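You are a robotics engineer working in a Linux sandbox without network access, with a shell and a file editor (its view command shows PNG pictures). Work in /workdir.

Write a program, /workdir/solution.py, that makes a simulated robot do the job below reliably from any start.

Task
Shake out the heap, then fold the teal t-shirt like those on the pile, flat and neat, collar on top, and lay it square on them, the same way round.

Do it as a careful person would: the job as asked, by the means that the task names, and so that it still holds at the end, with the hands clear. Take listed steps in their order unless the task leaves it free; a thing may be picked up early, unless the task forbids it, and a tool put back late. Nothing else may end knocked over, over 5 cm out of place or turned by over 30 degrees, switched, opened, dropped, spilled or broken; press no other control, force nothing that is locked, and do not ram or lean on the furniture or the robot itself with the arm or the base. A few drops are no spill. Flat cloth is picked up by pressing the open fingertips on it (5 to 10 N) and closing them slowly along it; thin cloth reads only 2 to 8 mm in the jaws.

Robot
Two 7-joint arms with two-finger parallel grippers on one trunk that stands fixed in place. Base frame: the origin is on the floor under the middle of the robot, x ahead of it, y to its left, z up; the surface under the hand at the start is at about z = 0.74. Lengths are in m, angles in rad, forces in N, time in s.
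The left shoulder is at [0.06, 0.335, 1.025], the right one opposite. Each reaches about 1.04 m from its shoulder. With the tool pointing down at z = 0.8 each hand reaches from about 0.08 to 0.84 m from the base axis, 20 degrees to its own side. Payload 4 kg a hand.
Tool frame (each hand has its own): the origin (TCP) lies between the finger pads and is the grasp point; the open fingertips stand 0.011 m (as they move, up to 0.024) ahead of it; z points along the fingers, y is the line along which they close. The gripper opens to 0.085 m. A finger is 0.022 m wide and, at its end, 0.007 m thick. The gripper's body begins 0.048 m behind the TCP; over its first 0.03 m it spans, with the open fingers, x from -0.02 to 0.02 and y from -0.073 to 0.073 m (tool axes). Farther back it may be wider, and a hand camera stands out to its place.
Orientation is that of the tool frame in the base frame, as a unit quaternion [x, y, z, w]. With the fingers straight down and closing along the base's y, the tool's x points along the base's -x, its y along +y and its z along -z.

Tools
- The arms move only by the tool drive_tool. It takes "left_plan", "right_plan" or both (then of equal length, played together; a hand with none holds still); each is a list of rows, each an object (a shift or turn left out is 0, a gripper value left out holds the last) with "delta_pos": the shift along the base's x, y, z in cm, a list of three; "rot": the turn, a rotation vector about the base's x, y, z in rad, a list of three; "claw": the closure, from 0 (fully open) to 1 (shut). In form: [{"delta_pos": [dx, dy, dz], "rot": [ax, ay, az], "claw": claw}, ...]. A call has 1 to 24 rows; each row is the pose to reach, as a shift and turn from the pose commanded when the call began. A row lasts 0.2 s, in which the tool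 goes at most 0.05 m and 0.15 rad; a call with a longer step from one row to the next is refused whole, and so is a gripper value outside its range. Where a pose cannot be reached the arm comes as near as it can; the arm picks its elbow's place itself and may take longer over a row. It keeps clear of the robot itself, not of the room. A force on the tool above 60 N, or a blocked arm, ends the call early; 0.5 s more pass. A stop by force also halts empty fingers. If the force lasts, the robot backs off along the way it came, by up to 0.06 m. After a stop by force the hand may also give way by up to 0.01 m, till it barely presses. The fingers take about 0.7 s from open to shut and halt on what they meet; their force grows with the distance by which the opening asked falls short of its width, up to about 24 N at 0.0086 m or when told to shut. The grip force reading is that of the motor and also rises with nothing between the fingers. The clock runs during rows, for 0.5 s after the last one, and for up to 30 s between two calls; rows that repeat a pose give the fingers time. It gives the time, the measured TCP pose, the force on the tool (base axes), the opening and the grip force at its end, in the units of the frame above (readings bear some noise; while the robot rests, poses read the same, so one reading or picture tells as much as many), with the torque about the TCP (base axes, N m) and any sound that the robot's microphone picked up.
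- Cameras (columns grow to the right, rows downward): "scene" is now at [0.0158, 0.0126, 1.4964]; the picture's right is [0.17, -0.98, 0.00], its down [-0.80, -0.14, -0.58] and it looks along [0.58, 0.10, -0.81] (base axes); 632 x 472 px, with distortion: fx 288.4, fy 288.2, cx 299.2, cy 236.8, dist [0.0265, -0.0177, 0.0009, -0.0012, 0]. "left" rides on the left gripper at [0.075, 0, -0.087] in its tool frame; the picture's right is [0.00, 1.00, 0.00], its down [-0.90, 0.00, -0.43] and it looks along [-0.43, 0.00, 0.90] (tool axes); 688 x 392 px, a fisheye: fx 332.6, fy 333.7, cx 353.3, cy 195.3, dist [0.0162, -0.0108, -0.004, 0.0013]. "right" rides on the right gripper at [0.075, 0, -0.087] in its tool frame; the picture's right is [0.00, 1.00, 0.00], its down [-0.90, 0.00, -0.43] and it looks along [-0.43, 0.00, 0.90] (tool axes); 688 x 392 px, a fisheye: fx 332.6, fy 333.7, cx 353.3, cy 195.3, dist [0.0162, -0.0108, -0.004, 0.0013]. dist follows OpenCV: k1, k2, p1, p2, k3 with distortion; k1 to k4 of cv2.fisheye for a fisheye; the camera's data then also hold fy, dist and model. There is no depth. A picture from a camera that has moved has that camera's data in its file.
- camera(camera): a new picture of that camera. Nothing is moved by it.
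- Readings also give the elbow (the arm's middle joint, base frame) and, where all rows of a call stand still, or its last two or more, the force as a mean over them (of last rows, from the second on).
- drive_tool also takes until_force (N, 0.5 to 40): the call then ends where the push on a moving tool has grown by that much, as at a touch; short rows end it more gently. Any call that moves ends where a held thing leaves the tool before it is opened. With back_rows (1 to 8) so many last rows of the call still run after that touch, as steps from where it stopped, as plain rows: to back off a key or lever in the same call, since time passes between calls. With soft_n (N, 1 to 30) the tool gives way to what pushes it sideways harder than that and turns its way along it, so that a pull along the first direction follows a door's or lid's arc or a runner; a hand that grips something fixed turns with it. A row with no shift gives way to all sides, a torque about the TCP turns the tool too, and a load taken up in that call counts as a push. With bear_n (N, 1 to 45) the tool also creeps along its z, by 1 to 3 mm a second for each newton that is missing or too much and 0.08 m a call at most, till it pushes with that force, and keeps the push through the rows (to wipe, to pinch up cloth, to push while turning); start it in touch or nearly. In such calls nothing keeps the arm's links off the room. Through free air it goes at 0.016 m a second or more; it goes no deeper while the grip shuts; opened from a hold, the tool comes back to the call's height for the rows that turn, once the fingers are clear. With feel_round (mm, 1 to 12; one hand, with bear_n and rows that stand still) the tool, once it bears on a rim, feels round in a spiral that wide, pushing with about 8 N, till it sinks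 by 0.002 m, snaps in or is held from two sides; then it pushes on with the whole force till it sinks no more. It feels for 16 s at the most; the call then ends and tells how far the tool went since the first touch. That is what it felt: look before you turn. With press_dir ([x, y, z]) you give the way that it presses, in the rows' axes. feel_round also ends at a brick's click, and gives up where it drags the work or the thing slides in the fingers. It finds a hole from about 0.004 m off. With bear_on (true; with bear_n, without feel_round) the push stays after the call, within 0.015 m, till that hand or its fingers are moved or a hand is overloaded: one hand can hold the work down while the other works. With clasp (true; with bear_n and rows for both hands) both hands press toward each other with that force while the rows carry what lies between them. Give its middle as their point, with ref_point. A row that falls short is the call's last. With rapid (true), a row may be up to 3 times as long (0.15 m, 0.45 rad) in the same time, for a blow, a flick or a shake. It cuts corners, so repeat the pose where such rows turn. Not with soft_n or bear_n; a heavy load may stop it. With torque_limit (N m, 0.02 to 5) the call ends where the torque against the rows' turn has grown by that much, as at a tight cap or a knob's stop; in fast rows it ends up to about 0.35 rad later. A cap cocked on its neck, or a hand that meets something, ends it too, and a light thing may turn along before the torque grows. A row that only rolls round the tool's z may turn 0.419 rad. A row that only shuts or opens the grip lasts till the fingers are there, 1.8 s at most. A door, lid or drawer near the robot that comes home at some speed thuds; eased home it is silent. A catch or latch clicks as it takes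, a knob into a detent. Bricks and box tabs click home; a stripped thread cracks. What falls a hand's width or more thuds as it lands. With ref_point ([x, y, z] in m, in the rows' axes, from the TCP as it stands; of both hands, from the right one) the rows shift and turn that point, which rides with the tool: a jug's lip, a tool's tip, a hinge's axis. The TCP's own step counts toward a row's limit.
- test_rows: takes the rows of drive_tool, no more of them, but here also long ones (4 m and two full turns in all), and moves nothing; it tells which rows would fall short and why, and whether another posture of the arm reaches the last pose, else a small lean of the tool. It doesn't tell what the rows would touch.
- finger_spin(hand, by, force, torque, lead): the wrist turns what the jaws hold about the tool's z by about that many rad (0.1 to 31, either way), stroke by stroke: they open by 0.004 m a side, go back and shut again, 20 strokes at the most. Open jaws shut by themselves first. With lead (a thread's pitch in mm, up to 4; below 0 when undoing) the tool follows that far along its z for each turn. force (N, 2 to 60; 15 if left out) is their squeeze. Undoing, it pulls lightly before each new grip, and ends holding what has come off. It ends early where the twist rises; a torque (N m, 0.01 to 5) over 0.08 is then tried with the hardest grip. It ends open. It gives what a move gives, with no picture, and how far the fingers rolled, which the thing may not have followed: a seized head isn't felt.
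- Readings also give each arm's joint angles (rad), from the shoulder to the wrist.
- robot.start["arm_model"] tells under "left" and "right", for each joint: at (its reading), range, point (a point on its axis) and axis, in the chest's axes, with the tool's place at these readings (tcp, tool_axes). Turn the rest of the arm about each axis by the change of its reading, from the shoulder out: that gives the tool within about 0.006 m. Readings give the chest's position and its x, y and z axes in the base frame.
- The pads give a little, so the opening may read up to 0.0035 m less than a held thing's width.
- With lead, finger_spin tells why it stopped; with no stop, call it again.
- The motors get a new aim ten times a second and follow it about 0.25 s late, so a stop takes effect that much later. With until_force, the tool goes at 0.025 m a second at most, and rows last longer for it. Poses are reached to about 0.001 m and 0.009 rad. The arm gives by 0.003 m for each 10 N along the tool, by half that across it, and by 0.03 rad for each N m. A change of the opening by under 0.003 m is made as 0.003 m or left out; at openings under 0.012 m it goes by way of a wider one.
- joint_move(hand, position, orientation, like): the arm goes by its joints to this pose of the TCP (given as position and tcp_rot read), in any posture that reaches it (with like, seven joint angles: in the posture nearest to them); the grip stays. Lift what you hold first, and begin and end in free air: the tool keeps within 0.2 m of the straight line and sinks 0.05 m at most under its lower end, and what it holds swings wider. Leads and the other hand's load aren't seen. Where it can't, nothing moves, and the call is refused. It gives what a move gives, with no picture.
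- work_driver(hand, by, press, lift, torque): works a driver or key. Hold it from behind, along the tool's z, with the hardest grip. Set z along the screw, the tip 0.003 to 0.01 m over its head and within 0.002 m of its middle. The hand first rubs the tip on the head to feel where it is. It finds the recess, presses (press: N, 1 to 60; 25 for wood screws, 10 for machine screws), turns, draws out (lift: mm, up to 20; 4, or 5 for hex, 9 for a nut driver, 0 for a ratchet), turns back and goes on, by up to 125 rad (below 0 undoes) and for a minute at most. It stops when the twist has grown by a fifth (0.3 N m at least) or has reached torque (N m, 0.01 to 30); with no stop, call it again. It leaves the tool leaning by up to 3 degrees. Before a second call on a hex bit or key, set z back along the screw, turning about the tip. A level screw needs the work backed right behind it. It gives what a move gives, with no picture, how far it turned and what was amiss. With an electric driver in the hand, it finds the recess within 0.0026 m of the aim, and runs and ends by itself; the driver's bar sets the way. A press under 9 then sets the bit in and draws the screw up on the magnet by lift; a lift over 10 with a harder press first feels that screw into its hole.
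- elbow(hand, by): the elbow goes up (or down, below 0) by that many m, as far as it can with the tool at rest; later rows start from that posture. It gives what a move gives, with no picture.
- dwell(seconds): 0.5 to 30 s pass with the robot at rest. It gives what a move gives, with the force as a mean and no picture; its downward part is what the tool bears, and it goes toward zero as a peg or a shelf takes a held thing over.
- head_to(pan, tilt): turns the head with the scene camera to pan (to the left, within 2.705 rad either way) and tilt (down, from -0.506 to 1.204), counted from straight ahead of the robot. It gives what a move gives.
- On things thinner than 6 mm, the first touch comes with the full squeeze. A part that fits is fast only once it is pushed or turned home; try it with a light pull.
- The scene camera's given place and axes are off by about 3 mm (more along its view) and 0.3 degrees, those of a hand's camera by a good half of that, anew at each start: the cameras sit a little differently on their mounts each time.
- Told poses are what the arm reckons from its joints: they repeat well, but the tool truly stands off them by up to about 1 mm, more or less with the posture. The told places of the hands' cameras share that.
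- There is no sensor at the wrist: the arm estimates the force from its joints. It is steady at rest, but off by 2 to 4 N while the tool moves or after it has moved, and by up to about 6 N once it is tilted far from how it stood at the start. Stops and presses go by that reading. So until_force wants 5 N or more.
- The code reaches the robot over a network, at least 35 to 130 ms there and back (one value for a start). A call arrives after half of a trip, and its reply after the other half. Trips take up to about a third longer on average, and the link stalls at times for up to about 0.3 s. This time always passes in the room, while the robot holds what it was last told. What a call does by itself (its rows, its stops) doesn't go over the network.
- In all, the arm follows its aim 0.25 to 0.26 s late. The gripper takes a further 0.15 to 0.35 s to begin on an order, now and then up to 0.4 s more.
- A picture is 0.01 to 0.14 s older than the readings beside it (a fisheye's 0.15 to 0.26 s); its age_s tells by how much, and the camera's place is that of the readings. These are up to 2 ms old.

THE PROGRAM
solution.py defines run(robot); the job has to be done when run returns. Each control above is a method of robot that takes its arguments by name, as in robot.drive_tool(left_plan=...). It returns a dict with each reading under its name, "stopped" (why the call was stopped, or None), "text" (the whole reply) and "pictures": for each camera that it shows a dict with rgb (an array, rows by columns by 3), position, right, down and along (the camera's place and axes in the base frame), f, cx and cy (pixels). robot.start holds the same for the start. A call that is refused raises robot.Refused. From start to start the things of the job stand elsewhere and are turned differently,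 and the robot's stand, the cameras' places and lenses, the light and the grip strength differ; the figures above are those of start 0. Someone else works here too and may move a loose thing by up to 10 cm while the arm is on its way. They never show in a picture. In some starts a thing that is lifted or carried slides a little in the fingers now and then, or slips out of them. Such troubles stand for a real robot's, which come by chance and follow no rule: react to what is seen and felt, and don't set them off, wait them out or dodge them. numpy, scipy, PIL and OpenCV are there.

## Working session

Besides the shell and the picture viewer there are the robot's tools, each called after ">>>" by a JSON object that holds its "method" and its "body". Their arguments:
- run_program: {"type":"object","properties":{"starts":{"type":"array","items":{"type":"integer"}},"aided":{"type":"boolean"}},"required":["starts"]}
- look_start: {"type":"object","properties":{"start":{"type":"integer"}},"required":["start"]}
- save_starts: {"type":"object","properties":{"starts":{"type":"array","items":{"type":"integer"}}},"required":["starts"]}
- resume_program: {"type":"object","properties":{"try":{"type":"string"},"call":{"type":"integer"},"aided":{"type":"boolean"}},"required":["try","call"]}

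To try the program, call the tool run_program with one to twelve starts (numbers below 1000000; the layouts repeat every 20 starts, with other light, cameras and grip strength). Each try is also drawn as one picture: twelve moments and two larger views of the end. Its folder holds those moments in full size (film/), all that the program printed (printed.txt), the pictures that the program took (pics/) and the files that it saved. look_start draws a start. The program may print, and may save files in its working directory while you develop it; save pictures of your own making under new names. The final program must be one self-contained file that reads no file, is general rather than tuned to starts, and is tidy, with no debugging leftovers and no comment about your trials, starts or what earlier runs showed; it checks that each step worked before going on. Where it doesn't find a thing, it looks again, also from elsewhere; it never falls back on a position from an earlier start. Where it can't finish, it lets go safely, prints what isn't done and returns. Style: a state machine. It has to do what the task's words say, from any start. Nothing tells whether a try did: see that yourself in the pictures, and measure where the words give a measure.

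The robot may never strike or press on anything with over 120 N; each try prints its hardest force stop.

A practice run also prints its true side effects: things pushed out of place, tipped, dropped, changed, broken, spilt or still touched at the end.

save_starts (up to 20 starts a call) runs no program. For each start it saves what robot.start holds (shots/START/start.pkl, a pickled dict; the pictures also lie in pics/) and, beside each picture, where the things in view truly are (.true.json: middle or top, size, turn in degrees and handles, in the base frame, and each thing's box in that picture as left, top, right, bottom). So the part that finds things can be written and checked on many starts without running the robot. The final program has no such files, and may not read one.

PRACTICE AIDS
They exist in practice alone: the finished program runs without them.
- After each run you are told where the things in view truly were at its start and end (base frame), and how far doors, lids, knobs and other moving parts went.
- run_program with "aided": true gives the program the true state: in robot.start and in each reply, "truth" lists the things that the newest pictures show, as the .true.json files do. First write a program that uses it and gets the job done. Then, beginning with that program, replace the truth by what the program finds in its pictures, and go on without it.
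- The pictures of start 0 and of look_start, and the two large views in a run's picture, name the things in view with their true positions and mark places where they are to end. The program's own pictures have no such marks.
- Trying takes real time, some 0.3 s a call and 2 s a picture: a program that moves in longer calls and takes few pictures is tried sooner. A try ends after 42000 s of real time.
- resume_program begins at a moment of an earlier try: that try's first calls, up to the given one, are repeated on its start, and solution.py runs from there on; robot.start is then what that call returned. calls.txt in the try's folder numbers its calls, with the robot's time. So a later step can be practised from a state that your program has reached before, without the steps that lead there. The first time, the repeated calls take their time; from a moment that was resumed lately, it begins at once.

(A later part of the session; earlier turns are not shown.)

```bash
cd /workdir && cat src/20_shirt.py src/25_pile.py
```

```text
# ---------------------------------------------------------------- the shirt's shape
# Shirt coordinates: u from the collar toward the hem, v across.

LENGTH, HALF_BODY = 0.378, 0.146
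HALF_OUTLINE = np.array([(0.012, 0.0), (0.0, 0.052), (0.010, 0.064), (0.043, 0.125), (0.098, 0.222),
                         (0.152, 0.185), (0.148, HALF_BODY), (LENGTH, HALF_BODY)])
PATTERN = np.vstack([HALF_OUTLINE, HALF_OUTLINE[:0:-1] * (1, -1)])
MIDDLE = np.array([0.19, 0.0])
HEM_CORNERS = np.array([(LENGTH, HALF_BODY), (LENGTH, -HALF_BODY)])
SLEEVE_TIPS = np.array([(0.098, 0.222), (0.098, -0.222)])
PRINT_BODY, PRINT_WINGS = np.array([0.157, -0.006]), np.array([0.110, -0.003])


def clip(polygon, normal, offset):
    """The part of a polygon on the near side of a line."""
    depth = polygon @ normal - offset
    points = []
    for i in range(len(polygon)):
        if depth[i - 1] * depth[i] < 0:
            points.append(polygon[i - 1] + (polygon[i] - polygon[i - 1]) * depth[i - 1] / (depth[i - 1] - depth[i]))
        if depth[i] <= 0:
            points.append(polygon[i])
    return np.array(points).reshape(-1, 2)


def folded_shape(left=1.0, right=1.0, length=1.0):
    """The pattern's outline when all is folded in that lies farther out than this."""
    shape = PATTERN
    for normal, offset in (((0, 1), left), ((0, -1), right), ((1, 0), length)):
        shape = clip(shape, np.array(normal), offset)
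    return shape


class Frame(NamedTuple):
    """Shirt coordinates on the table: the collar's place, the bearing of the hem, and how well they fit."""

    origin: np.ndarray
    angle: float
    match: float = 0.0

    def place(self, points):
        return self.origin + np.asarray(points, float) @ axes(self.angle)

    def local(self, points):
        return (points - self.origin) @ axes(self.angle).T


class Lie:
    """The pattern lying on the table, folded over along one line at most."""

    def __init__(self, x, y, angle, crease_angle, crease_offset):
        self.values = np.array([x, y, angle, crease_angle, crease_offset])
        self.frame = Frame(self.values[:2] - MIDDLE @ axes(angle), angle)
        self.normal = heading(crease_angle)
        self.offset = crease_offset + MIDDLE @ self.normal
        self.match = 0.0

    def beyond(self, points):
        """How far points of the pattern are past the crease."""
        return np.asarray(points, float) @ self.normal - self.offset

    def place(self, points):
        return self.frame.place(points - 2 * np.maximum(self.beyond(points), 0)[..., None] * self.normal)

    def direction(self, point, way):
        """Where a direction at a point of the pattern points on the table."""
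        return unit(self.place(point + 0.001 * np.asarray(way)) - self.place(point))

    def layers(self):
        parts = clip(PATTERN, self.normal, self.offset), clip(PATTERN, -self.normal, -self.offset)
        return [self.place(part) for part in parts if len(part) > 2]

    def depth(self, point):
        """How far inside the other layer this point of the pattern lies; below zero where it lies alone."""
        twin = point - 2 * self.beyond(point) * self.normal
        return cv2.pointPolygonTest(PATTERN.astype(np.float32), tuple(float(c) for c in twin), True)


def raster(polygons, centre, step, size):
    image = np.zeros((size, size), np.uint8)
    for polygon in polygons:
        cells = (polygon - centre) / step + (size - 1) / 2
        cv2.fillPoly(image, [np.round(cells[:, ::-1] * 16).astype(np.int32)], 1, shift=4)
    return image


def polar(image):
    """An image unrolled about its centroid, with rings weighted by their length, and that centroid."""
    middle = np.argwhere(image).mean(0)
    rings = np.arange(0.5, 0.45 * len(image))
    turns = np.arange(90) * 2 * np.pi / 90
    cells = middle[:, None, None] + heading(turns)[:, :, None] * rings
    return ndimage.map_coordinates(image.astype(np.float32), cells, order=1) * np.sqrt(rings), middle


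@functools.lru_cache(None)
def folded_patterns():
    """Creases all over the pattern, each with its unrolled silhouette and centroid."""
    creases, spectra, centroids = [], [], []
    for angle in np.radians(np.arange(0, 181, 6)):
        for offset in np.arange(0, ((PATTERN - MIDDLE) @ heading(angle)).max() + 0.012, 0.012):
            rings, middle = polar(raster(Lie(0, 0, 0, angle, offset).layers(), 0, 0.01, 71))
            for side in (1, -1):
                creases.append((side * angle, offset))
                spectra.append(np.fft.rfft(np.roll(rings[::-1], 1, 0) if side < 0 else rings, axis=0))
                centroids.append((middle - 35) * 0.01 * (1, side))
    return creases, np.array(spectra, np.complex64), np.array(centroids)


def window(mask, step, size):
    centre = centroid(mask)
    points = centre + step * (np.stack(np.indices((size, size)), -1) - (size - 1) / 2)
    return centre, (sample(mask, points, 1) > 0.5).astype(np.uint8)


def cover(mask, polygons_of, start, steps):
    """The values near the start whose polygons cover the mask best, and the share that both have in common."""
    centre, image = window(mask, 0.003, 230)

    def miss(change):
        model = raster(polygons_of(start + change), centre, 0.003, 230)
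        return cv2.countNonZero(model ^ image) / cv2.countNonZero(model | image)

    simplex = np.vstack([np.zeros(len(steps)), np.diag(steps)])
    best = optimize.minimize(miss, simplex[0], method="Nelder-Mead",
                             options={"initial_simplex": simplex, "xatol": 5e-4, "fatol": 3e-4, "maxfev": 250})
    return start + best.x, 1 - best.fun


def align(mask, shape, angle):
    """The frame, turned about as given, in which a shape covers the mask best."""
    moments = cv2.moments(shape.astype(np.float32) * 1000)
    middle = np.array([moments["m10"], moments["m01"]]) / moments["m00"] / 1000
    values, match = cover(mask, lambda v: [v[:2] + (shape - middle) @ axes(v[2])],
                          np.r_[centroid(mask), angle], [0.008, 0.008, 0.08])
    return Frame(values[:2] - middle @ axes(values[2]), wrap(values[2]), match)


def refine(mask, lie):
    values, match = cover(mask, lambda v: Lie(*v).layers(), lie.values, [0.012, 0.012, 0.06, 0.08, 0.012])
    found = Lie(*values)
    found.match = match
    return found


def recognise(mask):
    """The lie that explains a silhouette best."""
    creases, spectra, centroids = folded_patterns()
    centre, image = window(mask, 0.01, 71)
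    spectrum = np.fft.rfft(polar(image)[0], axis=0)
    common = np.fft.irfft(np.einsum("kr,nkr->nk", spectrum, spectra.conj()), axis=1)
    own = np.fft.irfft((np.abs(spectra) ** 2).sum(2), axis=1)[:, :1]
    scores = 2 * common - own
    starts = []
    for flat in np.argsort(-scores, axis=None)[:3000]:
        index, turn = np.unravel_index(flat, scores.shape)
        angle = turn * 2 * np.pi / 90
        lie = Lie(*(centre - centroids[index] @ axes(angle)), angle, *creases[index])
        marks = lie.place(np.vstack([HEM_CORNERS, SLEEVE_TIPS]))
        if all(np.abs(marks - other).max() > 0.05 for _, other in starts):
            starts.append((lie, marks))
        if len(starts) == 8:
            break
    return max((refine(mask, lie) for lie, _ in starts), key=lambda lie: lie.match)


def corners(mask):
    """The pointed places of a silhouette: position, outward direction and sharpness (0 to 1)."""
    line = ndimage.gaussian_filter1d(outline(mask), 1.0, axis=0, mode="wrap")
    ahead, behind = np.roll(line, -9, 0) - line, np.roll(line, 9, 0) - line
    ahead, behind = (arm / (np.linalg.norm(arm, axis=1, keepdims=True) + 1e-9) for arm in (ahead, behind))
    inward = (ahead + behind) / 2
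    sharp = np.linalg.norm(inward, axis=1) * (sample(mask, line + 0.012 * inward) > 0)
    peaks = (sharp == ndimage.maximum_filter1d(sharp, 17, mode="wrap")) & (sharp > 0.35)
    return [(line[i], -unit(inward[i]), sharp[i]) for i in np.flatnonzero(peaks)]


def flat_tips(sight, mask):
    """Corners of the cloth that two views put at the same place: those lie on the table."""
    near = grow(mask, 0.006)
    found = [(index, *corner) for index, view in enumerate(sight.views)
             for part in blobs(view.cloth, 0.004) if (part & mask).any()
             for corner in corners(part)
             if sample(near, corner[0])[0] and not sample(grow(~view.seen, 0.008), corner[0])[0]]
    tips = []
    for _, point, outward, _ in sorted(found, key=lambda corner: -corner[3]):
        same = [c for c in found if np.linalg.norm(c[1] - point) < 0.009 and c[2] @ outward > 0.7]
        if len({c[0] for c in same}) > 1 and all(np.linalg.norm(point - tip[0]) > 0.02 for tip in tips):
            tips.append((np.mean([c[1] for c in same], 0), unit(np.mean([c[2] for c in same], 0)),
                         np.mean([c[3] for c in same])))
    return tips


def snap(mask, point, outward, radius=0.035):
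    """The place near a point where the silhouette reaches farthest in a direction, or None."""
    line = outline(mask)
    line = line[np.linalg.norm(line - point, axis=1) < radius]
    if len(line) < 5:
        return None
    reach = line @ outward
    return line[reach > reach.max() - 0.002].mean(0)


def face_up(sight, mask, lie):
    """Whether the part of the shirt short of its crease lies with the print up."""
    shown = area(sight.anywhere("orange") & mask & around(lie.place(PRINT_BODY), 0.06))
    return (shown > 0.0005) != (lie.beyond(PRINT_BODY) > 0)


def edge(mask, frame, way, low, high):
    """How far the silhouette reaches along an axis of the frame, in the band between two values of the other."""
    points = frame.local(GRID[mask])
    across = points @ np.abs(way)[::-1]
    reaches = [np.max(points[band] @ way) for start in np.arange(low, high, 0.004)
               if (band := (across >= start) & (across < start + 0.004)).any()]
    if not reaches:
        raise Trouble("the shirt isn't where it was expected")
    return float(np.median(reaches)) + RES / 4


def lies_flat(mask, frame, folds):
    """Whether the silhouette is that of the flat shirt with just these folds, and nothing sticks out."""
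    if frame.match < 0.86:
        return False
    along, across = frame.local(GRID[mask]).T
    for name, side in (("left", 1), ("right", -1)):
        reach = (side * across).max()
        if name in folds:
            good = reach < folds[name] + 0.02
        else:
            good = reach > HALF_BODY + 0.02 and edge(mask, frame, (0, side), 0.33, 0.36) > HALF_BODY - 0.018
        if not good:
            return False
    if "length" in folds:
        return np.ptp(along) < folds["length"] + 0.04
    return edge(mask, frame, (1, 0), -0.06, 0.06) + edge(mask, frame, (-1, 0), -0.06, 0.06) > LENGTH - 0.025


# ---------------------------------------------------------------- the pile

class Pile(NamedTuple):
    """The top shirt of the pile: its frame, size and height."""

    frame: Frame
    width: float
    length: float
    top: float

    def footprint(self):
        return fill(self.frame.place(folded_shape(self.width / 2, self.width / 2, self.length)))

    def middle(self):
        return self.frame.place((self.length / 2, 0))

    def overhang(self, mask):
        """How far a silhouette reaches past the pile's rectangle."""
        points = self.frame.local(GRID[mask]) - (self.length / 2, 0)
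        return (np.abs(points) - (self.length / 2, self.width / 2)).max()


def print_height(pictures, near):
    """The height at which the views of the print near a place come together, or None."""
    z, rays, spots = TABLE_Z + 0.045, [], []
    for view in Sight(pictures, z).views:
        wings = view.masks["white"] & view.cloth & around(near, 0.11)
        if area(wings) > 0.001 and not (grow(wings, 0.008) & ~view.seen).any():
            spots.append(centroid(wings))
            rays.append((view.eye[:2] - spots[-1]) / (view.eye[2] - z))
    if len(rays) < 2:
        return None
    rays, spots = rays - np.mean(rays, 0), spots - np.mean(spots, 0)
    return z - (rays * spots).sum() / (rays * rays).sum()


def print_frame(sight, near):
    """The frame of a shirt whose print shows whole and smooth near a place, or None."""
    body, wings = (morph(sight.anywhere(name) & sight.cloth & around(near, 0.2), cv2.MORPH_OPEN, 0.002)
                   for name in ("orange", "white"))
    if not all(0.0018 < area(part) < 0.004 for part in (body, wings)):
        return None
    down, wanted = centroid(body) - centroid(wings), PRINT_BODY - PRINT_WINGS
    if abs(np.linalg.norm(down) - np.linalg.norm(wanted)) > 0.008:
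        return None
    angle = wrap(bearing(down) - bearing(wanted))
    return Frame(centroid(body) - PRINT_BODY @ axes(angle), angle)


def folded_shirt(sight):
    """The folded shirt in sight that lies print up most neatly, or None."""
    found = []
    for part in blobs(sight.cloth, 0.02):
        body, wings = sight.anywhere("orange") & part, sight.anywhere("white") & part
        if area(body) > 0.0008 and area(wings) > 0.001 and area(part) < 0.06:
            frame = align(part, folded_shape(0.083, 0.083, 0.188), bearing(centroid(body) - centroid(wings)))
            if frame.match > 0.85:
                left, right = (edge(part, frame, (0, side), 0.05, 0.15) for side in (1, -1))
                end = edge(part, frame, (1, 0), -0.05, 0.05)
                frame = frame._replace(origin=frame.place((0, (left - right) / 2)))
                found.append(Pile(frame, left + right, end, sight.z))
    return max(found, key=lambda pile: pile.frame.match, default=None)
```

```bash
cd /workdir && cat src/30_motion.py src/40_cloth.py
```

```text
# ---------------------------------------------------------------- moving the arms

HANDS = ("left", "right")
SIDE = {"left": 1, "right": -1}
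OPEN = 0.085
TIP = 0.024                                   # shut fingertips ahead of the TCP
WRIST = 0.333                                 # the wrist's middle behind the fingertips
REACH = 0.722                                 # from the shoulder to the wrist
MOST_TURN = 2.7                               # of the hand against the arm's direction
CAMERA = np.array([0.075, 0.0, -0.087])       # in the tool frame
CAMERA_TILT = 0.447
HOME_JOINTS = (0.3, 0.25, 0.0, 1.55, 0.0, 1.34, -0.3)
FINGERS_DOWN = Rotation.from_quat([1, 0, 0, 0])


class Pose(NamedTuple):
    """A hand: its fingertips' place, its camera's bearing, the way its fingers lean, and their gap."""

    xy: np.ndarray
    z: float
    turn: float
    lean: np.ndarray = np.zeros(2)
    gap: float = 0.0

    def but(self, **changes):
        return self._replace(**changes)

    def toward(self, goal, share):
        return Pose(*(np.add(a, share * np.subtract(b, a)) for a, b in zip(self, goal)))

    def rotation(self):
        return leaning(self.lean) * Rotation.from_euler("z", self.turn) * FINGERS_DOWN

    def turned_to(self, tool):
        """The pose with the tool in this rotation."""
        along = tool.apply([0, 0, 1])
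        lean = unit(along[:2]) * np.arccos(np.clip(-along[2], -1, 1))
        return self.but(turn=bearing((leaning(lean).inv() * tool).apply([1, 0, 0])), lean=lean)

    def tilted(self, lean):
        pose = self.turned_to(leaning(lean) * self.rotation())
        return pose.but(turn=self.turn + wrap(pose.turn - self.turn))

    def behind(self, distance):
        """The point on the tool's axis that far behind the fingertips."""
        return np.r_[self.xy, self.z] - distance * self.rotation().apply([0, 0, 1])


def leaning(lean):
    return Rotation.from_rotvec([lean[1], -lean[0], 0])


def step_between(start, end):
    """The TCP's shift and turn from one pose to another."""
    return end.behind(TIP) - start.behind(TIP), (end.rotation() * start.rotation().inv()).as_rotvec()


class Arms:
    """The robot's two arms, moved by poses of their fingertips."""

    def __init__(self, robot):
        self.robot = robot
        self.reading = robot.start
        self.gaps = {hand: robot.start[f"{hand}_opening"] for hand in HANDS}
        self.holding = set()
        self.shoulders = {hand: np.add(robot.start["arm_model"][hand]["point"][1], robot.start["chest position"])
                          for hand in HANDS}

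    def call(self, control, **arguments):
        try:
            self.reading = getattr(self.robot, control)(**arguments)
        except self.robot.Refused as refusal:
            raise Trouble(f"the robot refused a move ({refusal})") from refusal

    def pose(self, hand):
        tool = Rotation.from_quat(self.reading[f"{hand}_tcp_rot"])
        tip = np.add(self.reading[f"{hand}_position"], tool.apply([0, 0, TIP]))
        return Pose(tip[:2], tip[2], 0.0, gap=self.gaps[hand]).turned_to(tool)

    def has_cloth(self, hand):
        return self.reading[f"{hand}_opening"] > 0.0008

    def reaches(self, hand, pose):
        return np.linalg.norm(pose.behind(WRIST) - self.shoulders[hand]) < REACH

    def within_reach(self, hand, pose):
        """The pose, turned no farther than the wrist can and leaning as much as the arm needs to get there."""
        away = unit(pose.xy - self.shoulders[hand][:2])
        for extra in np.arange(0, 1.3, 0.01):
            leant = pose.but(lean=pose.lean + extra * away)
            if self.reaches(hand, leant):
                arm = bearing(leant.behind(WRIST) - self.shoulders[hand])
                return leant.but(turn=np.clip(pose.turn, arm - MOST_TURN, arm + MOST_TURN))
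        raise Trouble(f"a place is out of the {hand} arm's reach")

    def rows(self, ways, pace=0.042, spin=0.13):
        """Poses of all hands, one row apart, along their ways."""
        rows = [{hand: self.pose(hand) for hand in ways}]
        for goals in zip(*ways.values()):
            start = rows[-1]
            goals = {hand: self.within_reach(hand, goal) for hand, goal in zip(ways, goals)}
            count = 1
            for hand, goal in goals.items():
                shift, turn = (8 * np.linalg.norm(part)
                               for part in step_between(start[hand], start[hand].toward(goal, 1 / 8)))
                count = max(count, int(np.ceil(max(shift / pace, turn / spin))))
            rows += [{hand: start[hand].toward(goal, (i + 1) / count) for hand, goal in goals.items()}
                     for i in range(count)]
        return rows[1:]

    def drive(self, rows, **options):
        """One call of drive_tool. Returns why it stopped, if it did."""
        plans = {}
        for hand in rows[0]:
            start = self.pose(hand)
            steps = [(*step_between(start, row[hand]), row[hand].gap) for row in rows]
            plans[f"{hand}_plan"] = [{"delta_pos": (100 * shift).tolist(), "rot": turn.tolist(),
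                                      "claw": float(np.clip(1 - gap / OPEN, 0, 1))} for shift, turn, gap in steps]
            self.gaps[hand] = float(rows[-1][hand].gap)
        self.call("drive_tool", **plans, **options)
        return self.reading["stopped"]

    def miss(self, row):
        return max(np.linalg.norm(pose.behind(TIP) - self.reading[f"{hand}_position"]) for hand, pose in row.items())

    def check_grips(self):
        empty = {hand for hand in self.holding if not self.has_cloth(hand)}
        if empty:
            self.holding -= empty
            raise Trouble("the cloth isn't in the fingers")

    def move(self, ways, pace=0.042, **options):
        """Takes each hand through its poses, all hands in step, and checks that they got there."""
        rows = self.rows(ways, pace)
        for _ in range(8):
            part = rows[:24]
            stopped = self.drive(part, **options)
            self.check_grips()
            if stopped and "left the tool" in stopped:
                rows = rows[int(np.argmin([self.miss(row) for row in part])):]
            elif stopped or self.miss(part[-1]) > 0.012:
                raise Trouble(f"a hand didn't get to its place ({stopped or 'it fell short'})")
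            elif len(rows) > len(part):
                rows = rows[len(part):]
            else:
                return
        raise Trouble("a move was stopped again and again")

    def go_home(self):
        """Both hands above the table, elbows up, cameras on the far side."""
        for hand in HANDS:
            pose = Pose(np.array([0.45, 0.2 * SIDE[hand]]), 1.03, 0.0)
            self.call("joint_move", hand=hand, position=pose.behind(TIP).tolist(),
                      orientation=pose.rotation().as_quat().tolist(), like=list(HOME_JOINTS))

    def raise_elbows(self, hands=HANDS):
        """Brings elbows that have swung aside back over the line from shoulder to wrist."""
        for hand in hands:
            arm = unit((self.pose(hand).behind(WRIST) - self.shoulders[hand])[:2])
            elbow = np.subtract(self.reading[f"{hand}_elbow"], self.shoulders[hand])
            if abs(arm[0] * elbow[1] - arm[1] * elbow[0]) > 0.06:
                self.call("elbow", hand=hand, by=0.3)

    def picture(self, hand):
        reply = self.robot.camera(camera=hand)
        return dict(reply["pictures"][hand], tool_rot=self.reading[f"{hand}_tcp_rot"],
                    tool_position=np.array(self.reading[f"{hand}_position"]))

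    def scene(self):
        return self.robot.camera(camera="scene")["pictures"]["scene"]

    def aim_cameras(self, eyes):
        """Takes the hands' cameras to these places, looking straight down."""
        level = Pose(np.zeros(2), 0.0, 0.0, np.array([CAMERA_TILT, 0.0]), OPEN)
        offset = level.behind(TIP) + level.rotation().apply(CAMERA)
        self.move({hand: [level.but(xy=eye[:2] - offset[:2], z=eye[2] - offset[2])] * 2 for hand, eye in eyes.items()})
        self.raise_elbows(eyes)

    def look_from(self, eyes):
        self.aim_cameras(eyes)
        return [self.picture(hand) for hand in eyes]


# ---------------------------------------------------------------- handling cloth

HOVER = 0.04
PRESS = 7.0
HANG = 0.39                                   # a height from which the whole shirt hangs free
CAMERAS_OUT = {hand: SIDE[hand] * np.pi / 2 for hand in HANDS}
PARKING = {"left": np.array([0.5, 0.45]), "right": np.array([0.62, -0.32])}


class Grip(NamedTuple):
    """Where the open fingers are set down, and where they meet."""

    start: Pose
    end: np.ndarray


def turn_across(axis, wanted):
    """The hand's turn, near the wanted one, at which its fingers close along an axis."""
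    return wanted + wrap(2 * (bearing(axis) + np.pi / 2 - wanted)) / 2


def edge_grip(point, inward, turn, z=TABLE_Z + 0.005, depth=0.02, margin=0.013, lean=np.zeros(2)):
    """One finger stays on the cloth while the other sweeps the edge against it."""
    start = Pose(point + (depth - margin) / 2 * inward, z, turn_across(inward, turn), lean, depth + margin)
    return Grip(start, point + depth * inward)


def tip_grip(point, outward, turn):
    """The fingers close on a pointed end from both sides."""
    start = Pose(point - 0.014 * outward, TABLE_Z + 0.006, turn_across(outward[::-1] * (1, -1), turn), gap=0.045)
    return Grip(start, start.xy)


class Hold(NamedTuple):
    """Cloth between the hands: their distance, each one's turn while they face ahead, and its roll to the right."""

    span: float
    turns: dict
    rolls: tuple = (0.0, 0.0)

    def poses(self, centre, z, facing=0.0, leans=(0.0, 0.0)):
        """The leans, left and right, are toward the way the hands face."""
        ahead, left = axes(facing)
        return {hand: Pose(centre + SIDE[hand] * self.span / 2 * left, z, self.turns[hand] + facing, -roll * left)
                .tilted(lean * ahead) for hand, roll, lean in zip(HANDS, self.rolls, leans) if hand in self.turns}

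    def ways(self, *stations):
        return in_turn(*(self.poses(*station) for station in stations))


def in_turn(*poses):
    """Each hand's way through a series of poses of all hands."""
    return {hand: [step[hand] for step in poses] for hand in poses[0]}


def facing_of(left, right):
    """The way that two hands at these places face."""
    return wrap(bearing(left - right) - np.pi / 2)


def crossing(poses):
    """The hand nearer to the robot, and how far to its own side it has to go to be out from under the other arm."""
    near, far = sorted(poses, key=lambda hand: poses[hand].xy[0])
    ahead, aside = poses[far].xy - poses[near].xy
    room = poses[near].xy[1] - WALL_Y - 0.16 if near == "right" else np.inf
    return near, max(0.0, min(0.22 + SIDE[near] * aside, 0.25, room)) if ahead > 0.08 else 0.0


class Folder(Arms):
    """The ways in which the hands pick up, shake, lay and fold cloth."""

    def poses(self, hands=HANDS):
        return {hand: self.pose(hand) for hand in hands}

    def hover(self, grips, clear):
        """Brings the open fingers over their grips; a hand that must pass under the other arm comes in low."""
        above = {hand: grip.start.but(z=grip.start.z + HOVER) for hand, grip in grips.items()}
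        aside = {hand: pose.but(z=pose.z + clear) for hand, pose in above.items()}
        if len(grips) == 2:
            near, depth = crossing(above)
            aside[near] = aside[near].but(xy=above[near].xy + (0, SIDE[near] * depth))
        self.move(in_turn(aside, above))
        self.raise_elbows(grips)

    def pinch(self, grips):
        """Presses the fingertips on the cloth, closes them along it and checks that they hold it."""
        self.move({hand: [grip.start] for hand, grip in grips.items()}, pace=0.03)
        for _ in range(4):
            self.drive([self.poses(grips)] * 3, bear_n=PRESS)
            if all(self.reading[f"{hand}_force"][2] > PRESS / 2 for hand in grips):
                break
        down = self.poses(grips)
        shut = {hand: pose.but(xy=grips[hand].end, gap=0.0) for hand, pose in down.items()}
        rows = [{hand: pose.toward(shut[hand], step / 4).but(gap=pose.gap * (1 - step / 5))
                 for hand, pose in down.items()} for step in (1, 2, 3, 4)]
        if self.drive(rows + [shut] * 2, bear_n=PRESS):
            self.drive([{hand: self.pose(hand).but(xy=pose.xy, gap=0.0) for hand, pose in shut.items()}] * 3)
        self.holding = set(grips)
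        self.move({hand: [pose.but(z=pose.z + 0.008)] for hand, pose in self.poses(grips).items()})

    def release(self, hands, away=np.zeros(2), gap=0.03):
        """Opens the fingers and draws them off the cloth's edge, then up."""
        self.holding -= set(hands)
        self.move({hand: [pose.but(gap=gap), pose.but(gap=gap, xy=pose.xy + 0.012 * away, z=pose.z + 0.02),
                          pose.but(gap=gap, xy=pose.xy + 0.02 * away, z=pose.z + HOVER + 0.01)]
                   for hand, pose in self.poses(hands).items()})

    def part(self):
        """Takes a hand that is under the other arm out to its own side."""
        near, depth = crossing(self.poses())
        if depth > 0.1:
            pose = self.pose(near)
            self.move({near: [pose.but(xy=pose.xy + (0, SIDE[near] * depth), lean=np.zeros(2))]})

    def park(self, hand):
        """Takes an empty hand out of the other one's way."""
        self.part()
        self.move({hand: [Pose(PARKING[hand], TABLE_Z + 0.3, 0.0, gap=0.03)]})
        self.raise_elbows([hand])

    def stretch(self, hold, centre, z, most):
        """Parts the hands until the cloth between them is taut."""
        stopped = self.drive(self.rows(hold._replace(span=most).ways((centre, z))), until_force=6)
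        self.check_grips()
        now = self.poses()
        return hold._replace(span=np.linalg.norm(now["left"].xy - now["right"].xy) - (0.035 if stopped else 0.02))

    def shake(self, hold, centre, z):
        rest = hold.poses(centre, z)
        flicks = [hold.poses(centre + (0.03 * way, 0), z + 0.045 * way) for way in (1, -1) * 4]
        self.move(in_turn(rest))
        self.move(in_turn(*flicks, *[rest] * 4), pace=0.14, rapid=True)

    def trail(self, hold, end, facing, way, height, run, z=TABLE_Z, first=(0, 0), last=(0, 0)):
        """Draws the hanging cloth along a way while lowering it, so that it trails out flat, and lets go."""
        self.move(hold.ways((end - (run - 0.06) * way, z + height - 0.02, facing, first),
                            (end - 0.06 * way, z + 0.04, facing, last), (end, z + 0.008, facing, last)))
        self.release(hold.turns, way)

    def fold_over(self, landings, z, lean):
        """Carries the held edge over in an arc to where it is to land and lets go; back again if a hand loses it."""
        starts, ways = self.poses(landings), {}
        for hand, start in starts.items():
            across = landings[hand] - start.xy
            ways[hand] = [start.but(xy=start.xy + across * (1 - np.cos(angle)) / 2,
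                                    z=start.z + (z - start.z) * angle / np.pi
                                    + 0.43 * np.linalg.norm(across) * np.sin(angle),
                                    lean=-lean * unit(across) * angle / np.pi)
                          for angle in np.linspace(0, np.pi, 9)[1:]]
        try:
            self.move(ways, pace=0.035)
        except Trouble:
            if len(self.holding) == 1:
                self.move({hand: way[-2::-1] + [starts[hand]] for hand, way in ways.items()}, pace=0.035)
            raise
        self.release(landings, unit(across), gap=0.022)
```

```bash
cd /workdir && cat src/50_job.py
```

```text
# ---------------------------------------------------------------- the job

EYE_Z = TABLE_Z + 0.5
WORK_MIDDLE = np.array([0.48, 0.09])
HANDY = Frame(np.array([0.29, 0.0]), np.radians(20))   # a lie at which the two arms keep out of each other's way
PACKAGE_SPAN = 0.124                                   # between the hands on the folded shirt
MOST_STEPS, MOST_TROUBLES = 90, 12


class State(enum.Enum):
    SURVEY = enum.auto()
    EXAMINE = enum.auto()
    DRAW_OUT = enum.auto()
    SHAKE_OUT = enum.auto()
    LAY_OUT = enum.auto()
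    FOLD_SIDE = enum.auto()
    FOLD_HEM = enum.auto()
    STACK = enum.auto()
    CHECK = enum.auto()
    RECOVER = enum.auto()
    GIVE_UP = enum.auto()
    DONE = enum.auto()


NEXT_FOLD = (State.FOLD_SIDE, State.FOLD_SIDE, State.FOLD_HEM, State.STACK)


def folding_place(free):
    """The frame nearest to the handy one in which the flat shirt has room all round."""
    room = ndimage.distance_transform_edt(free) * RES
    rim = np.linspace(PATTERN, np.roll(PATTERN, 1, 0), 8).reshape(-1, 2)
    wanted = np.where(rim[:, 0] < 0.05, 0.028, 0.045)

    def cost(frame):
        cramped = np.maximum(wanted - sample(room, frame.place(rim), 1), 0).max()
        return 4 * cramped + np.linalg.norm(frame.origin - HANDY.origin) + 0.3 * abs(frame.angle - HANDY.angle)

    shifts = np.arange(-0.06, 0.061, 0.01)
    return min((Frame(HANDY.origin + shift, HANDY.angle + turn) for shift in itertools.product(shifts, shifts)
                for turn in (-0.1, -0.05, 0, 0.05, 0.1)), key=cost)


class Job:
    """The state machine. Each state is a method that returns the next state."""

    def __init__(self, robot):
        self.arms = Folder(robot)
        self.pile = None
        self.place = None                     # where the shirt is folded
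        self.sight = self.mask = None         # the newest look at the shirt, and its silhouette there
        self.lie = self.frame = None
        self.on_pile = False
        self.shaken = False
        self.folds = {}
        self.let_go_at = []                   # where the shirt's ends were last laid down
        self.troubles = []

    # ------------------------------------------------------------ looking

    def look_over(self, x, y):
        self.arms.part()
        return self.arms.look_from({hand: np.array([x, y + 0.13 * SIDE[hand], EYE_Z]) for hand in HANDS})

    def look_at_pile(self, middle):
        """The picture from straight above, and the height of the print that lies on top (or None)."""
        self.arms.aim_cameras({hand: np.array([0.6, 0.13 * SIDE[hand], EYE_Z - 0.1]) for hand in HANDS})
        eye = np.r_[middle - (0.02, 0), TABLE_Z + 0.38]
        pictures = self.arms.look_from({"right": eye, "left": eye + (-0.04, 0.26, 0.04)})
        return pictures[0], print_height(pictures, middle)

    def measure_pile(self, middle):
        """Tells whether the pile stands near this place."""
        picture, top = self.look_at_pile(middle)
        sight = top and Sight([picture], top)
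        pile = sight and print_frame(sight, middle) and folded_shirt(sight)
        self.pile = pile or self.pile
        return bool(pile)

    def pile_has_moved(self):
        footprint = self.pile.footprint()
        bare = self.sight.everywhere([view.masks["bare"] for view in self.sight.views])
        return area(footprint & morph(bare, cv2.MORPH_OPEN, 0.004)) > 0.1 * area(footprint)

    def follow_pile(self):
        """A glance of the scene camera while the hands are full: the pile may have been moved."""
        frame = print_frame(Sight([self.arms.scene()], self.pile.top), self.pile.middle())
        if frame and np.linalg.norm(frame.place(PRINT_BODY) - self.pile.frame.place(PRINT_BODY)) > 0.025:
            self.pile = self.pile._replace(frame=frame)

    def see_shirt(self, pictures):
        """Finds the shirt on the table and tells whether all of it is in view."""
        self.sight, self.on_pile = Sight(pictures, TABLE_Z + 0.004 + 0.002 * len(self.folds)), False
        parts = blobs(self.sight.cloth & ~grow(self.pile.footprint(), 0.016), 0.008)
        self.mask = ndimage.binary_fill_holes(parts[0]) if parts else None
        return bool(parts) and not (grow(self.mask, 0.006) & ~self.sight.seen).any()

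    def find_shirt(self):
        pictures = []
        for x, y in ((0.45, 0.08), (0.66, 0.02), (0.38, 0.2)):
            pictures += self.look_over(x, y)
            if self.see_shirt(pictures):
                return

    def ready_to_fold(self):
        """Whether the shirt lies face down at its place with the folds made so far; finds its frame."""
        self.frame = align(self.mask, folded_shape(**self.folds), (self.frame if self.folds else self.place).angle)
        in_place = (np.linalg.norm(self.frame.origin - self.place.origin) < 0.04
                    and abs(wrap(self.frame.angle - self.place.angle)) < 0.15)
        return ((self.folds or in_place) and area(self.sight.anywhere("orange") & self.mask) < 0.0003
                and lies_flat(self.mask, self.frame, self.folds))

    def hem_is_free(self):
        """Whether both corners of the hem lie alone, and far enough apart for a hand at each."""
        apart = np.linalg.norm(np.subtract(*self.lie.place(HEM_CORNERS)))
        return apart > 0.2 and all(self.lie.depth(corner) < 0.005 for corner in HEM_CORNERS)

    def free_tips(self):
        """The pointed ends of the shirt that lie on the table, clear of the pile."""
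        beside_pile = grow(self.pile.footprint(), 0.04)
        return [tip[:2] for tip in flat_tips(self.sight, self.mask) if not sample(beside_pile, tip[0])[0]]

    def open_ends(self):
        """Pairs of ends of a recognised shirt that lie alone; held by these, it hangs with its hem free."""
        def end(point, way):
            outward = self.lie.direction(point, way)
            tip = snap(self.mask, self.lie.place(point), outward)
            return (tip, outward) if tip is not None and self.lie.depth(point) < 0.005 else None

        sleeves = [end(tip, (0.1, np.sign(tip[1]))) for tip in SLEEVE_TIPS]
        hem = [end(corner, (1, np.sign(corner[1]))) for corner in HEM_CORNERS]
        return [pair for pair in (sleeves, *zip(sleeves, hem)) if all(pair)]

    def far_ends(self):
        """Pairs of tips, the farthest apart first, but not the pair that was last held."""
        def new(tip):
            return all(np.linalg.norm(tip[0] - place) > 0.05 for place in self.let_go_at)

        pairs = [pair for pair in itertools.combinations(self.free_tips(), 2) if any(map(new, pair))]
        return sorted(pairs, key=lambda pair: -np.linalg.norm(pair[0][0] - pair[1][0]))

    # ------------------------------------------------------------ moves that several states share

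    def grasp(self, grips, clear=0.025):
        """Pinches the cloth, unless a look from close by shows that it has been moved."""
        self.arms.hover(grips, clear)
        view = View(self.arms.picture(next(iter(grips))), self.sight.z)
        inner = morph(self.mask, cv2.MORPH_ERODE, 0.008)
        if area(inner & view.masks["bare"]) > 0.001 + 0.15 * area(inner & view.masks["teal"]):
            raise Trouble("the shirt has been moved")
        self.arms.pinch(grips)

    def trail_sideways(self, hold):
        """Lays the shirt down across the robot's front, where either hand can take either end of it."""
        end, way = np.array([max(0.28 + hold.span / 2, 0.46), 0.24]), np.array([0.0, 1.0])
        start = end - 0.40 * way
        self.arms.move(hold.ways(*((start + (WORK_MIDDLE - start) * (1 - share), TABLE_Z + HANG - 0.03 * share,
                                    -share * np.pi / 2) for share in np.linspace(0, 1, 5)[1:])))
        self.arms.trail(hold, end, -np.pi / 2, way, HANG - 0.03, 0.40, last=(0, -0.45))
        self.let_go_at = [pose.xy for pose in self.arms.poses().values()]

    def trail_alone(self, hand):
        """Draws the shirt that one hand holds out in a line across the robot's front."""
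        self.arms.park(HANDS[1 - HANDS.index(hand)])
        hold, top, way = Hold(0.0, {hand: 0.0}), TABLE_Z + 0.47, np.array([0.0, SIDE[hand]])
        end, lean = np.array([0.43, 0.06]) + 0.2 * way, (0.3, 0.3)
        self.arms.move(hold.ways((self.arms.pose(hand).xy, TABLE_Z + 0.3), (WORK_MIDDLE, top, 0.0, lean),
                                 (end - 0.42 * way, top, 0.0, lean)))
        self.arms.trail(hold, end, 0.0, way, 0.44, 0.42, first=lean)
        self.folds, self.let_go_at = {}, []

    # ------------------------------------------------------------ states

    def survey(self):
        """Finds and measures the pile."""
        self.arms.go_home()
        self.place = None
        pictures = self.look_over(0.44, 0.03)
        for x, y in ((0.66, 0.0), (0.55, -0.12), (0.6, 0.22)):
            pictures = pictures[-2:] + self.look_over(x, y)
            pile = folded_shirt(Sight(pictures, TABLE_Z + 0.035))
            if pile and self.measure_pile(pile.middle()):
                return State.EXAMINE
        raise Trouble("the pile is nowhere to be seen")

    def examine(self):
        """Looks how the shirt lies and picks the next step."""
        self.find_shirt()
        if self.pile_has_moved():
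            return State.SURVEY
        if self.mask is None:
            return State.CHECK
        if self.place is None:
            bare = morph(self.sight.anywhere("bare"), cv2.MORPH_OPEN, 0.01)
            self.place = folding_place((bare | grow(self.mask, 0.02) | ~self.sight.seen) & ~self.pile.footprint())
        while self.folds and not self.ready_to_fold():
            self.folds.popitem()
        if self.folds or (self.shaken and self.ready_to_fold()):
            return NEXT_FOLD[len(self.folds)]
        self.lie = recognise(self.mask)
        if self.lie.match < 0.85:
            self.lie = None
        elif self.shaken and self.hem_is_free():
            return State.LAY_OUT
        return State.SHAKE_OUT

    def draw_out(self):
        """One hand takes the shirt by an end, or else from above, and draws it out over the table."""
        tips = [] if self.on_pile else self.free_tips()
        if tips:
            point, outward = max(tips, key=lambda tip: np.linalg.norm(tip[0] - centroid(self.mask)))
            grip = tip_grip(point, outward, 0.0)
        else:
            thickness = ndimage.distance_transform_edt(self.mask)
            point = GRID[np.unravel_index(thickness.argmax(), CELLS)] + 0.02 * heading(2.4 * len(self.troubles))
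            grip = Grip(Pose(point, (self.pile.top if self.on_pile else TABLE_Z) + 0.025, 0.0, gap=0.05), point)
        hand, other = HANDS if point[1] > WORK_MIDDLE[1] else HANDS[::-1]
        self.arms.park(other)
        self.grasp({hand: grip}, clear=0.1)
        self.trail_alone(hand)
        return State.EXAMINE

    def shake_out(self):
        """Lifts the shirt by two ends, pulls it taut, shakes it and trails it onto the table."""
        pairs = self.open_ends() if self.lie else []
        if not pairs:
            self.see_shirt(self.sight.pictures + self.look_over(0.66, 0.02))
            pairs = [] if self.mask is None else self.far_ends()
        if not pairs or np.linalg.norm(pairs[0][0][0] - pairs[0][1][0]) < 0.18:
            return State.EXAMINE if self.mask is None else State.DRAW_OUT
        ends = dict(zip(HANDS, sorted(pairs[0], key=lambda tip: -tip[0][1])))
        self.grasp({hand: tip_grip(*tip, 0.9 * SIDE[hand]) for hand, tip in ends.items()}, clear=0.1)
        now = self.arms.poses()
        left, right = now["left"].xy, now["right"].xy
        hold, top = Hold(np.linalg.norm(left - right), CAMERAS_OUT), TABLE_Z + HANG
        halfway = hold.poses((left + right) / 4 + WORK_MIDDLE / 2, TABLE_Z + 0.2, facing_of(left, right) / 2)
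        self.arms.move(in_turn({hand: pose.but(z=pose.z + 0.05) for hand, pose in now.items()},
                               {hand: pose.but(turn=(now[hand].turn + CAMERAS_OUT[hand]) / 2)
                                for hand, pose in halfway.items()}, hold.poses(WORK_MIDDLE, top)))
        hold = self.arms.stretch(hold, WORK_MIDDLE, top, most=0.49)
        self.arms.shake(hold, WORK_MIDDLE, top)
        self.shaken = True
        self.trail_sideways(hold)
        return State.EXAMINE

    def lay_out(self):
        """Takes the hem by its corners and lays the shirt out face down, collar toward the robot."""
        ends = []
        for corner in HEM_CORNERS:
            down, out = (self.lie.direction(corner, way) for way in ((1, 0), (0, np.sign(corner[1]))))
            point = snap(self.mask, self.lie.place(corner), down + out)
            if point is None:
                self.lie = None
                return State.SHAKE_OUT
            ends.append((point, down, out))
        if face_up(self.sight, self.mask, self.lie):
            ends.reverse()
        right_way = abs(facing_of(ends[0][0], ends[1][0])) < np.radians(110)
        if not right_way:
            ends.reverse()
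        facing = facing_of(ends[0][0], ends[1][0])
        grips, turns = {}, {}
        for hand, (point, down, out) in zip(HANDS, ends):
            grips[hand] = edge_grip(point - 0.009 * out, -down, 0.5 * SIDE[hand] if abs(facing) < 0.7 else 0.0)
            turns[hand] = CAMERAS_OUT[hand] * np.sign(heading(grips[hand].start.turn) @ out)
        self.grasp(grips)
        hold, top = Hold(0.27, turns), TABLE_Z + HANG
        middle = (grips["left"].end + grips["right"].end) / 2
        goal = self.place.angle if right_way else 0.0
        self.arms.move(hold.ways((middle, TABLE_Z + 0.08, facing), (middle, TABLE_Z + 0.18, (facing + goal) / 2),
                                 (WORK_MIDDLE, top, goal)))
        if not right_way:
            self.trail_sideways(hold)
            return State.EXAMINE
        way, end = heading(goal), self.place.place((LENGTH - 0.016, 0))
        run = (end[0] - 0.205) / way[0]
        self.arms.move(hold.ways((end - (run - 0.1) * way, top, goal, (-0.15, -0.15)),
                                 (end - run * way, top, goal, (-0.25, -0.25))))
        self.arms.move(hold.ways((end - run * way, TABLE_Z + 0.34, goal, (-0.25, -0.25))))
        self.arms.trail(hold, end, goal, way, 0.34, run, first=(-0.2, -0.2))
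        return State.EXAMINE

    def fold_side(self):
        """Folds one side in, by its sleeve and its corner of the hem."""
        name = "right" if self.folds else "left"
        frame, side, half = self.frame, SIDE[name], self.pile.width / 2 - 0.001
        out = side * axes(frame.angle)[1]
        hem = edge(self.mask, frame, (1, 0), *sorted((0.09 * side, 0.13 * side)))
        corner = frame.place((hem - 0.012, side * edge(self.mask, frame, (0, side), hem - 0.035, hem - 0.01)))
        sleeve = snap(self.mask, frame.place((0.1, 0.2 * side)), out, 0.06)
        if sleeve is None:
            raise Trouble("a sleeve is hidden")
        grips = {"left": edge_grip(corner, -out, 0.0), "right": edge_grip(sleeve - 0.003 * out, -out, 0.0)}
        self.grasp(grips)
        self.folds[name] = half
        self.arms.fold_over({hand: frame.place(frame.local(grip.end) * (1, -1) + (0, side * (2 * half + 0.002)))
                             for hand, grip in grips.items()}, TABLE_Z + 0.014, lean=0.3)
        return State.EXAMINE

    def fold_hem(self):
        """Folds the hem up to the shoulders."""
        frame, length = self.frame, self.pile.length - 0.002
        hem = edge(self.mask, frame, (1, 0), -0.07, 0.07)
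        grips = {hand: edge_grip(frame.place((hem, SIDE[hand] * PACKAGE_SPAN / 2)), -heading(frame.angle),
                                 CAMERAS_OUT[hand], z=TABLE_Z + 0.012) for hand in HANDS}
        self.grasp(grips)
        self.folds["length"] = length
        self.arms.fold_over({hand: frame.place(frame.local(grip.end) * (-1, 1) + (2 * length + 0.004, 0))
                             for hand, grip in grips.items()}, TABLE_Z + 0.022, lean=0.0)
        return State.EXAMINE

    def stacking_way(self):
        """The hold, facing and two ends of the way on which the package is trailed onto the pile."""
        pile = self.pile
        facing = wrap(pile.frame.angle - np.pi)
        start, end = pile.frame.place([(-0.025, 0), (pile.length - 0.01, 0)])
        room = min(start[1], end[1]) - PACKAGE_SPAN / 2 * np.cos(facing) - WALL_Y
        return Hold(PACKAGE_SPAN, CAMERAS_OUT, np.clip((0.135 - room) / 0.11, 0, 0.45)), facing, start, end

    def stack(self):
        """Lifts the package by its folded end and trails it onto the pile, which turns it print up."""
        if not self.on_pile and not self.measure_pile(self.pile.middle()):
            return State.SURVEY
        frame, top = self.frame, self.pile.top
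        if self.on_pile:
            hold, base, length = self.stacking_way()[0], top, self.pile.length + 0.012
        else:
            hold, base = Hold(PACKAGE_SPAN, CAMERAS_OUT), TABLE_Z
            length = edge(self.mask, frame, (1, 0), -0.05, 0.05)
        facing = wrap(2 * frame.angle) / 2
        self.grasp({hand: edge_grip(pose.xy, -heading(frame.angle), pose.turn, base + 0.02, 0.025, lean=pose.lean)
                    for hand, pose in hold.poses(frame.place((length, 0)), base, facing).items()})
        high = top + 0.225
        self.arms.move(hold.ways((frame.place((0.14, 0)), base + 0.1, facing), (frame.place((0.1, 0)), high, facing)))
        hold, facing, start, end = self.stacking_way()
        self.arms.move(hold.ways((self.pile.middle(), high, facing), (start, high, facing)))
        self.follow_pile()
        hold, facing, start, end = self.stacking_way()
        self.arms.move(hold.ways((start, high, facing), (start, top + 0.16, facing)))
        self.arms.trail(hold, end, facing, -heading(facing), 0.15, np.linalg.norm(end - start), z=top + 0.008)
        return State.CHECK

    def check(self):
        """Looks whether the shirt lies smooth and square on the pile, print up."""
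        pile = self.pile
        picture, top = self.look_at_pile(pile.middle())
        self.sight = Sight([picture], pile.top + 0.015)
        parts = [part for part in blobs(self.sight.cloth, 0.02) if (part & pile.footprint()).any()]
        if not parts:
            return State.SURVEY
        self.mask, self.on_pile = parts[0], True
        untouched = top is not None and abs(top - pile.top) < 0.007
        if untouched or area(self.mask & ~grow(pile.footprint(), 0.016)) > 0.015:
            return State.EXAMINE
        frame = top and print_frame(Sight([picture], top), pile.middle())
        if not frame or len(self.folds) < 3:
            return State.DRAW_OUT
        offset = np.abs(pile.frame.local(frame.place(PRINT_BODY + (0.006, 0))) - PRINT_BODY).max()
        turn, overhang = abs(wrap(frame.angle - pile.frame.angle)), pile.overhang(self.mask)
        if offset < 0.018 and turn < 0.16 and overhang < 0.024:
            return State.DONE
        self.frame = frame
        return State.STACK if (offset > 0.012 or turn > 0.1) and overhang < 0.06 else State.DRAW_OUT

    def put_down(self):
        """Lays down whatever the hands still hold, and opens them."""
        lifted = [hand for hand in HANDS if hand in self.arms.holding and self.arms.pose(hand).z > TABLE_Z + 0.1]
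        self.arms.release([hand for hand in HANDS if hand not in lifted[-1:]])
        if lifted:
            self.trail_alone(lifted[-1])

    def recover(self):
        self.put_down()
        return State.EXAMINE if self.pile else State.SURVEY

    def give_up(self):
        """Says what isn't done, lets go and lifts the hands clear."""
        stages = ("shaken out", "folded", "laid square on the pile")
        undone = stages[0 if not self.shaken else 1 if len(self.folds) < 3 else 2:]
        reason = self.troubles[-1] if len(self.troubles) >= MOST_TROUBLES else "too many steps were needed"
        print(f"Not done: the shirt isn't {' nor '.join(undone)} ({reason}).")
        for step in (self.put_down, lambda: self.arms.release(HANDS), lambda: self.look_over(0.45, 0.08)):
            try:
                step()
            except Trouble as trouble:
                print(f"While letting go: {trouble}.")
        return State.DONE

    def run(self):
        state, steps = State.SURVEY, 0
        while state is not State.DONE:
            steps += 1
            if len(self.troubles) >= MOST_TROUBLES or (steps > MOST_STEPS and state is not State.CHECK):
                state = State.GIVE_UP
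            try:
                state = getattr(self, state.name.lower())()
            except Trouble as trouble:
                self.troubles.append(str(trouble))
                state = State.RECOVER


def run(robot):
    Job(robot).run()
```

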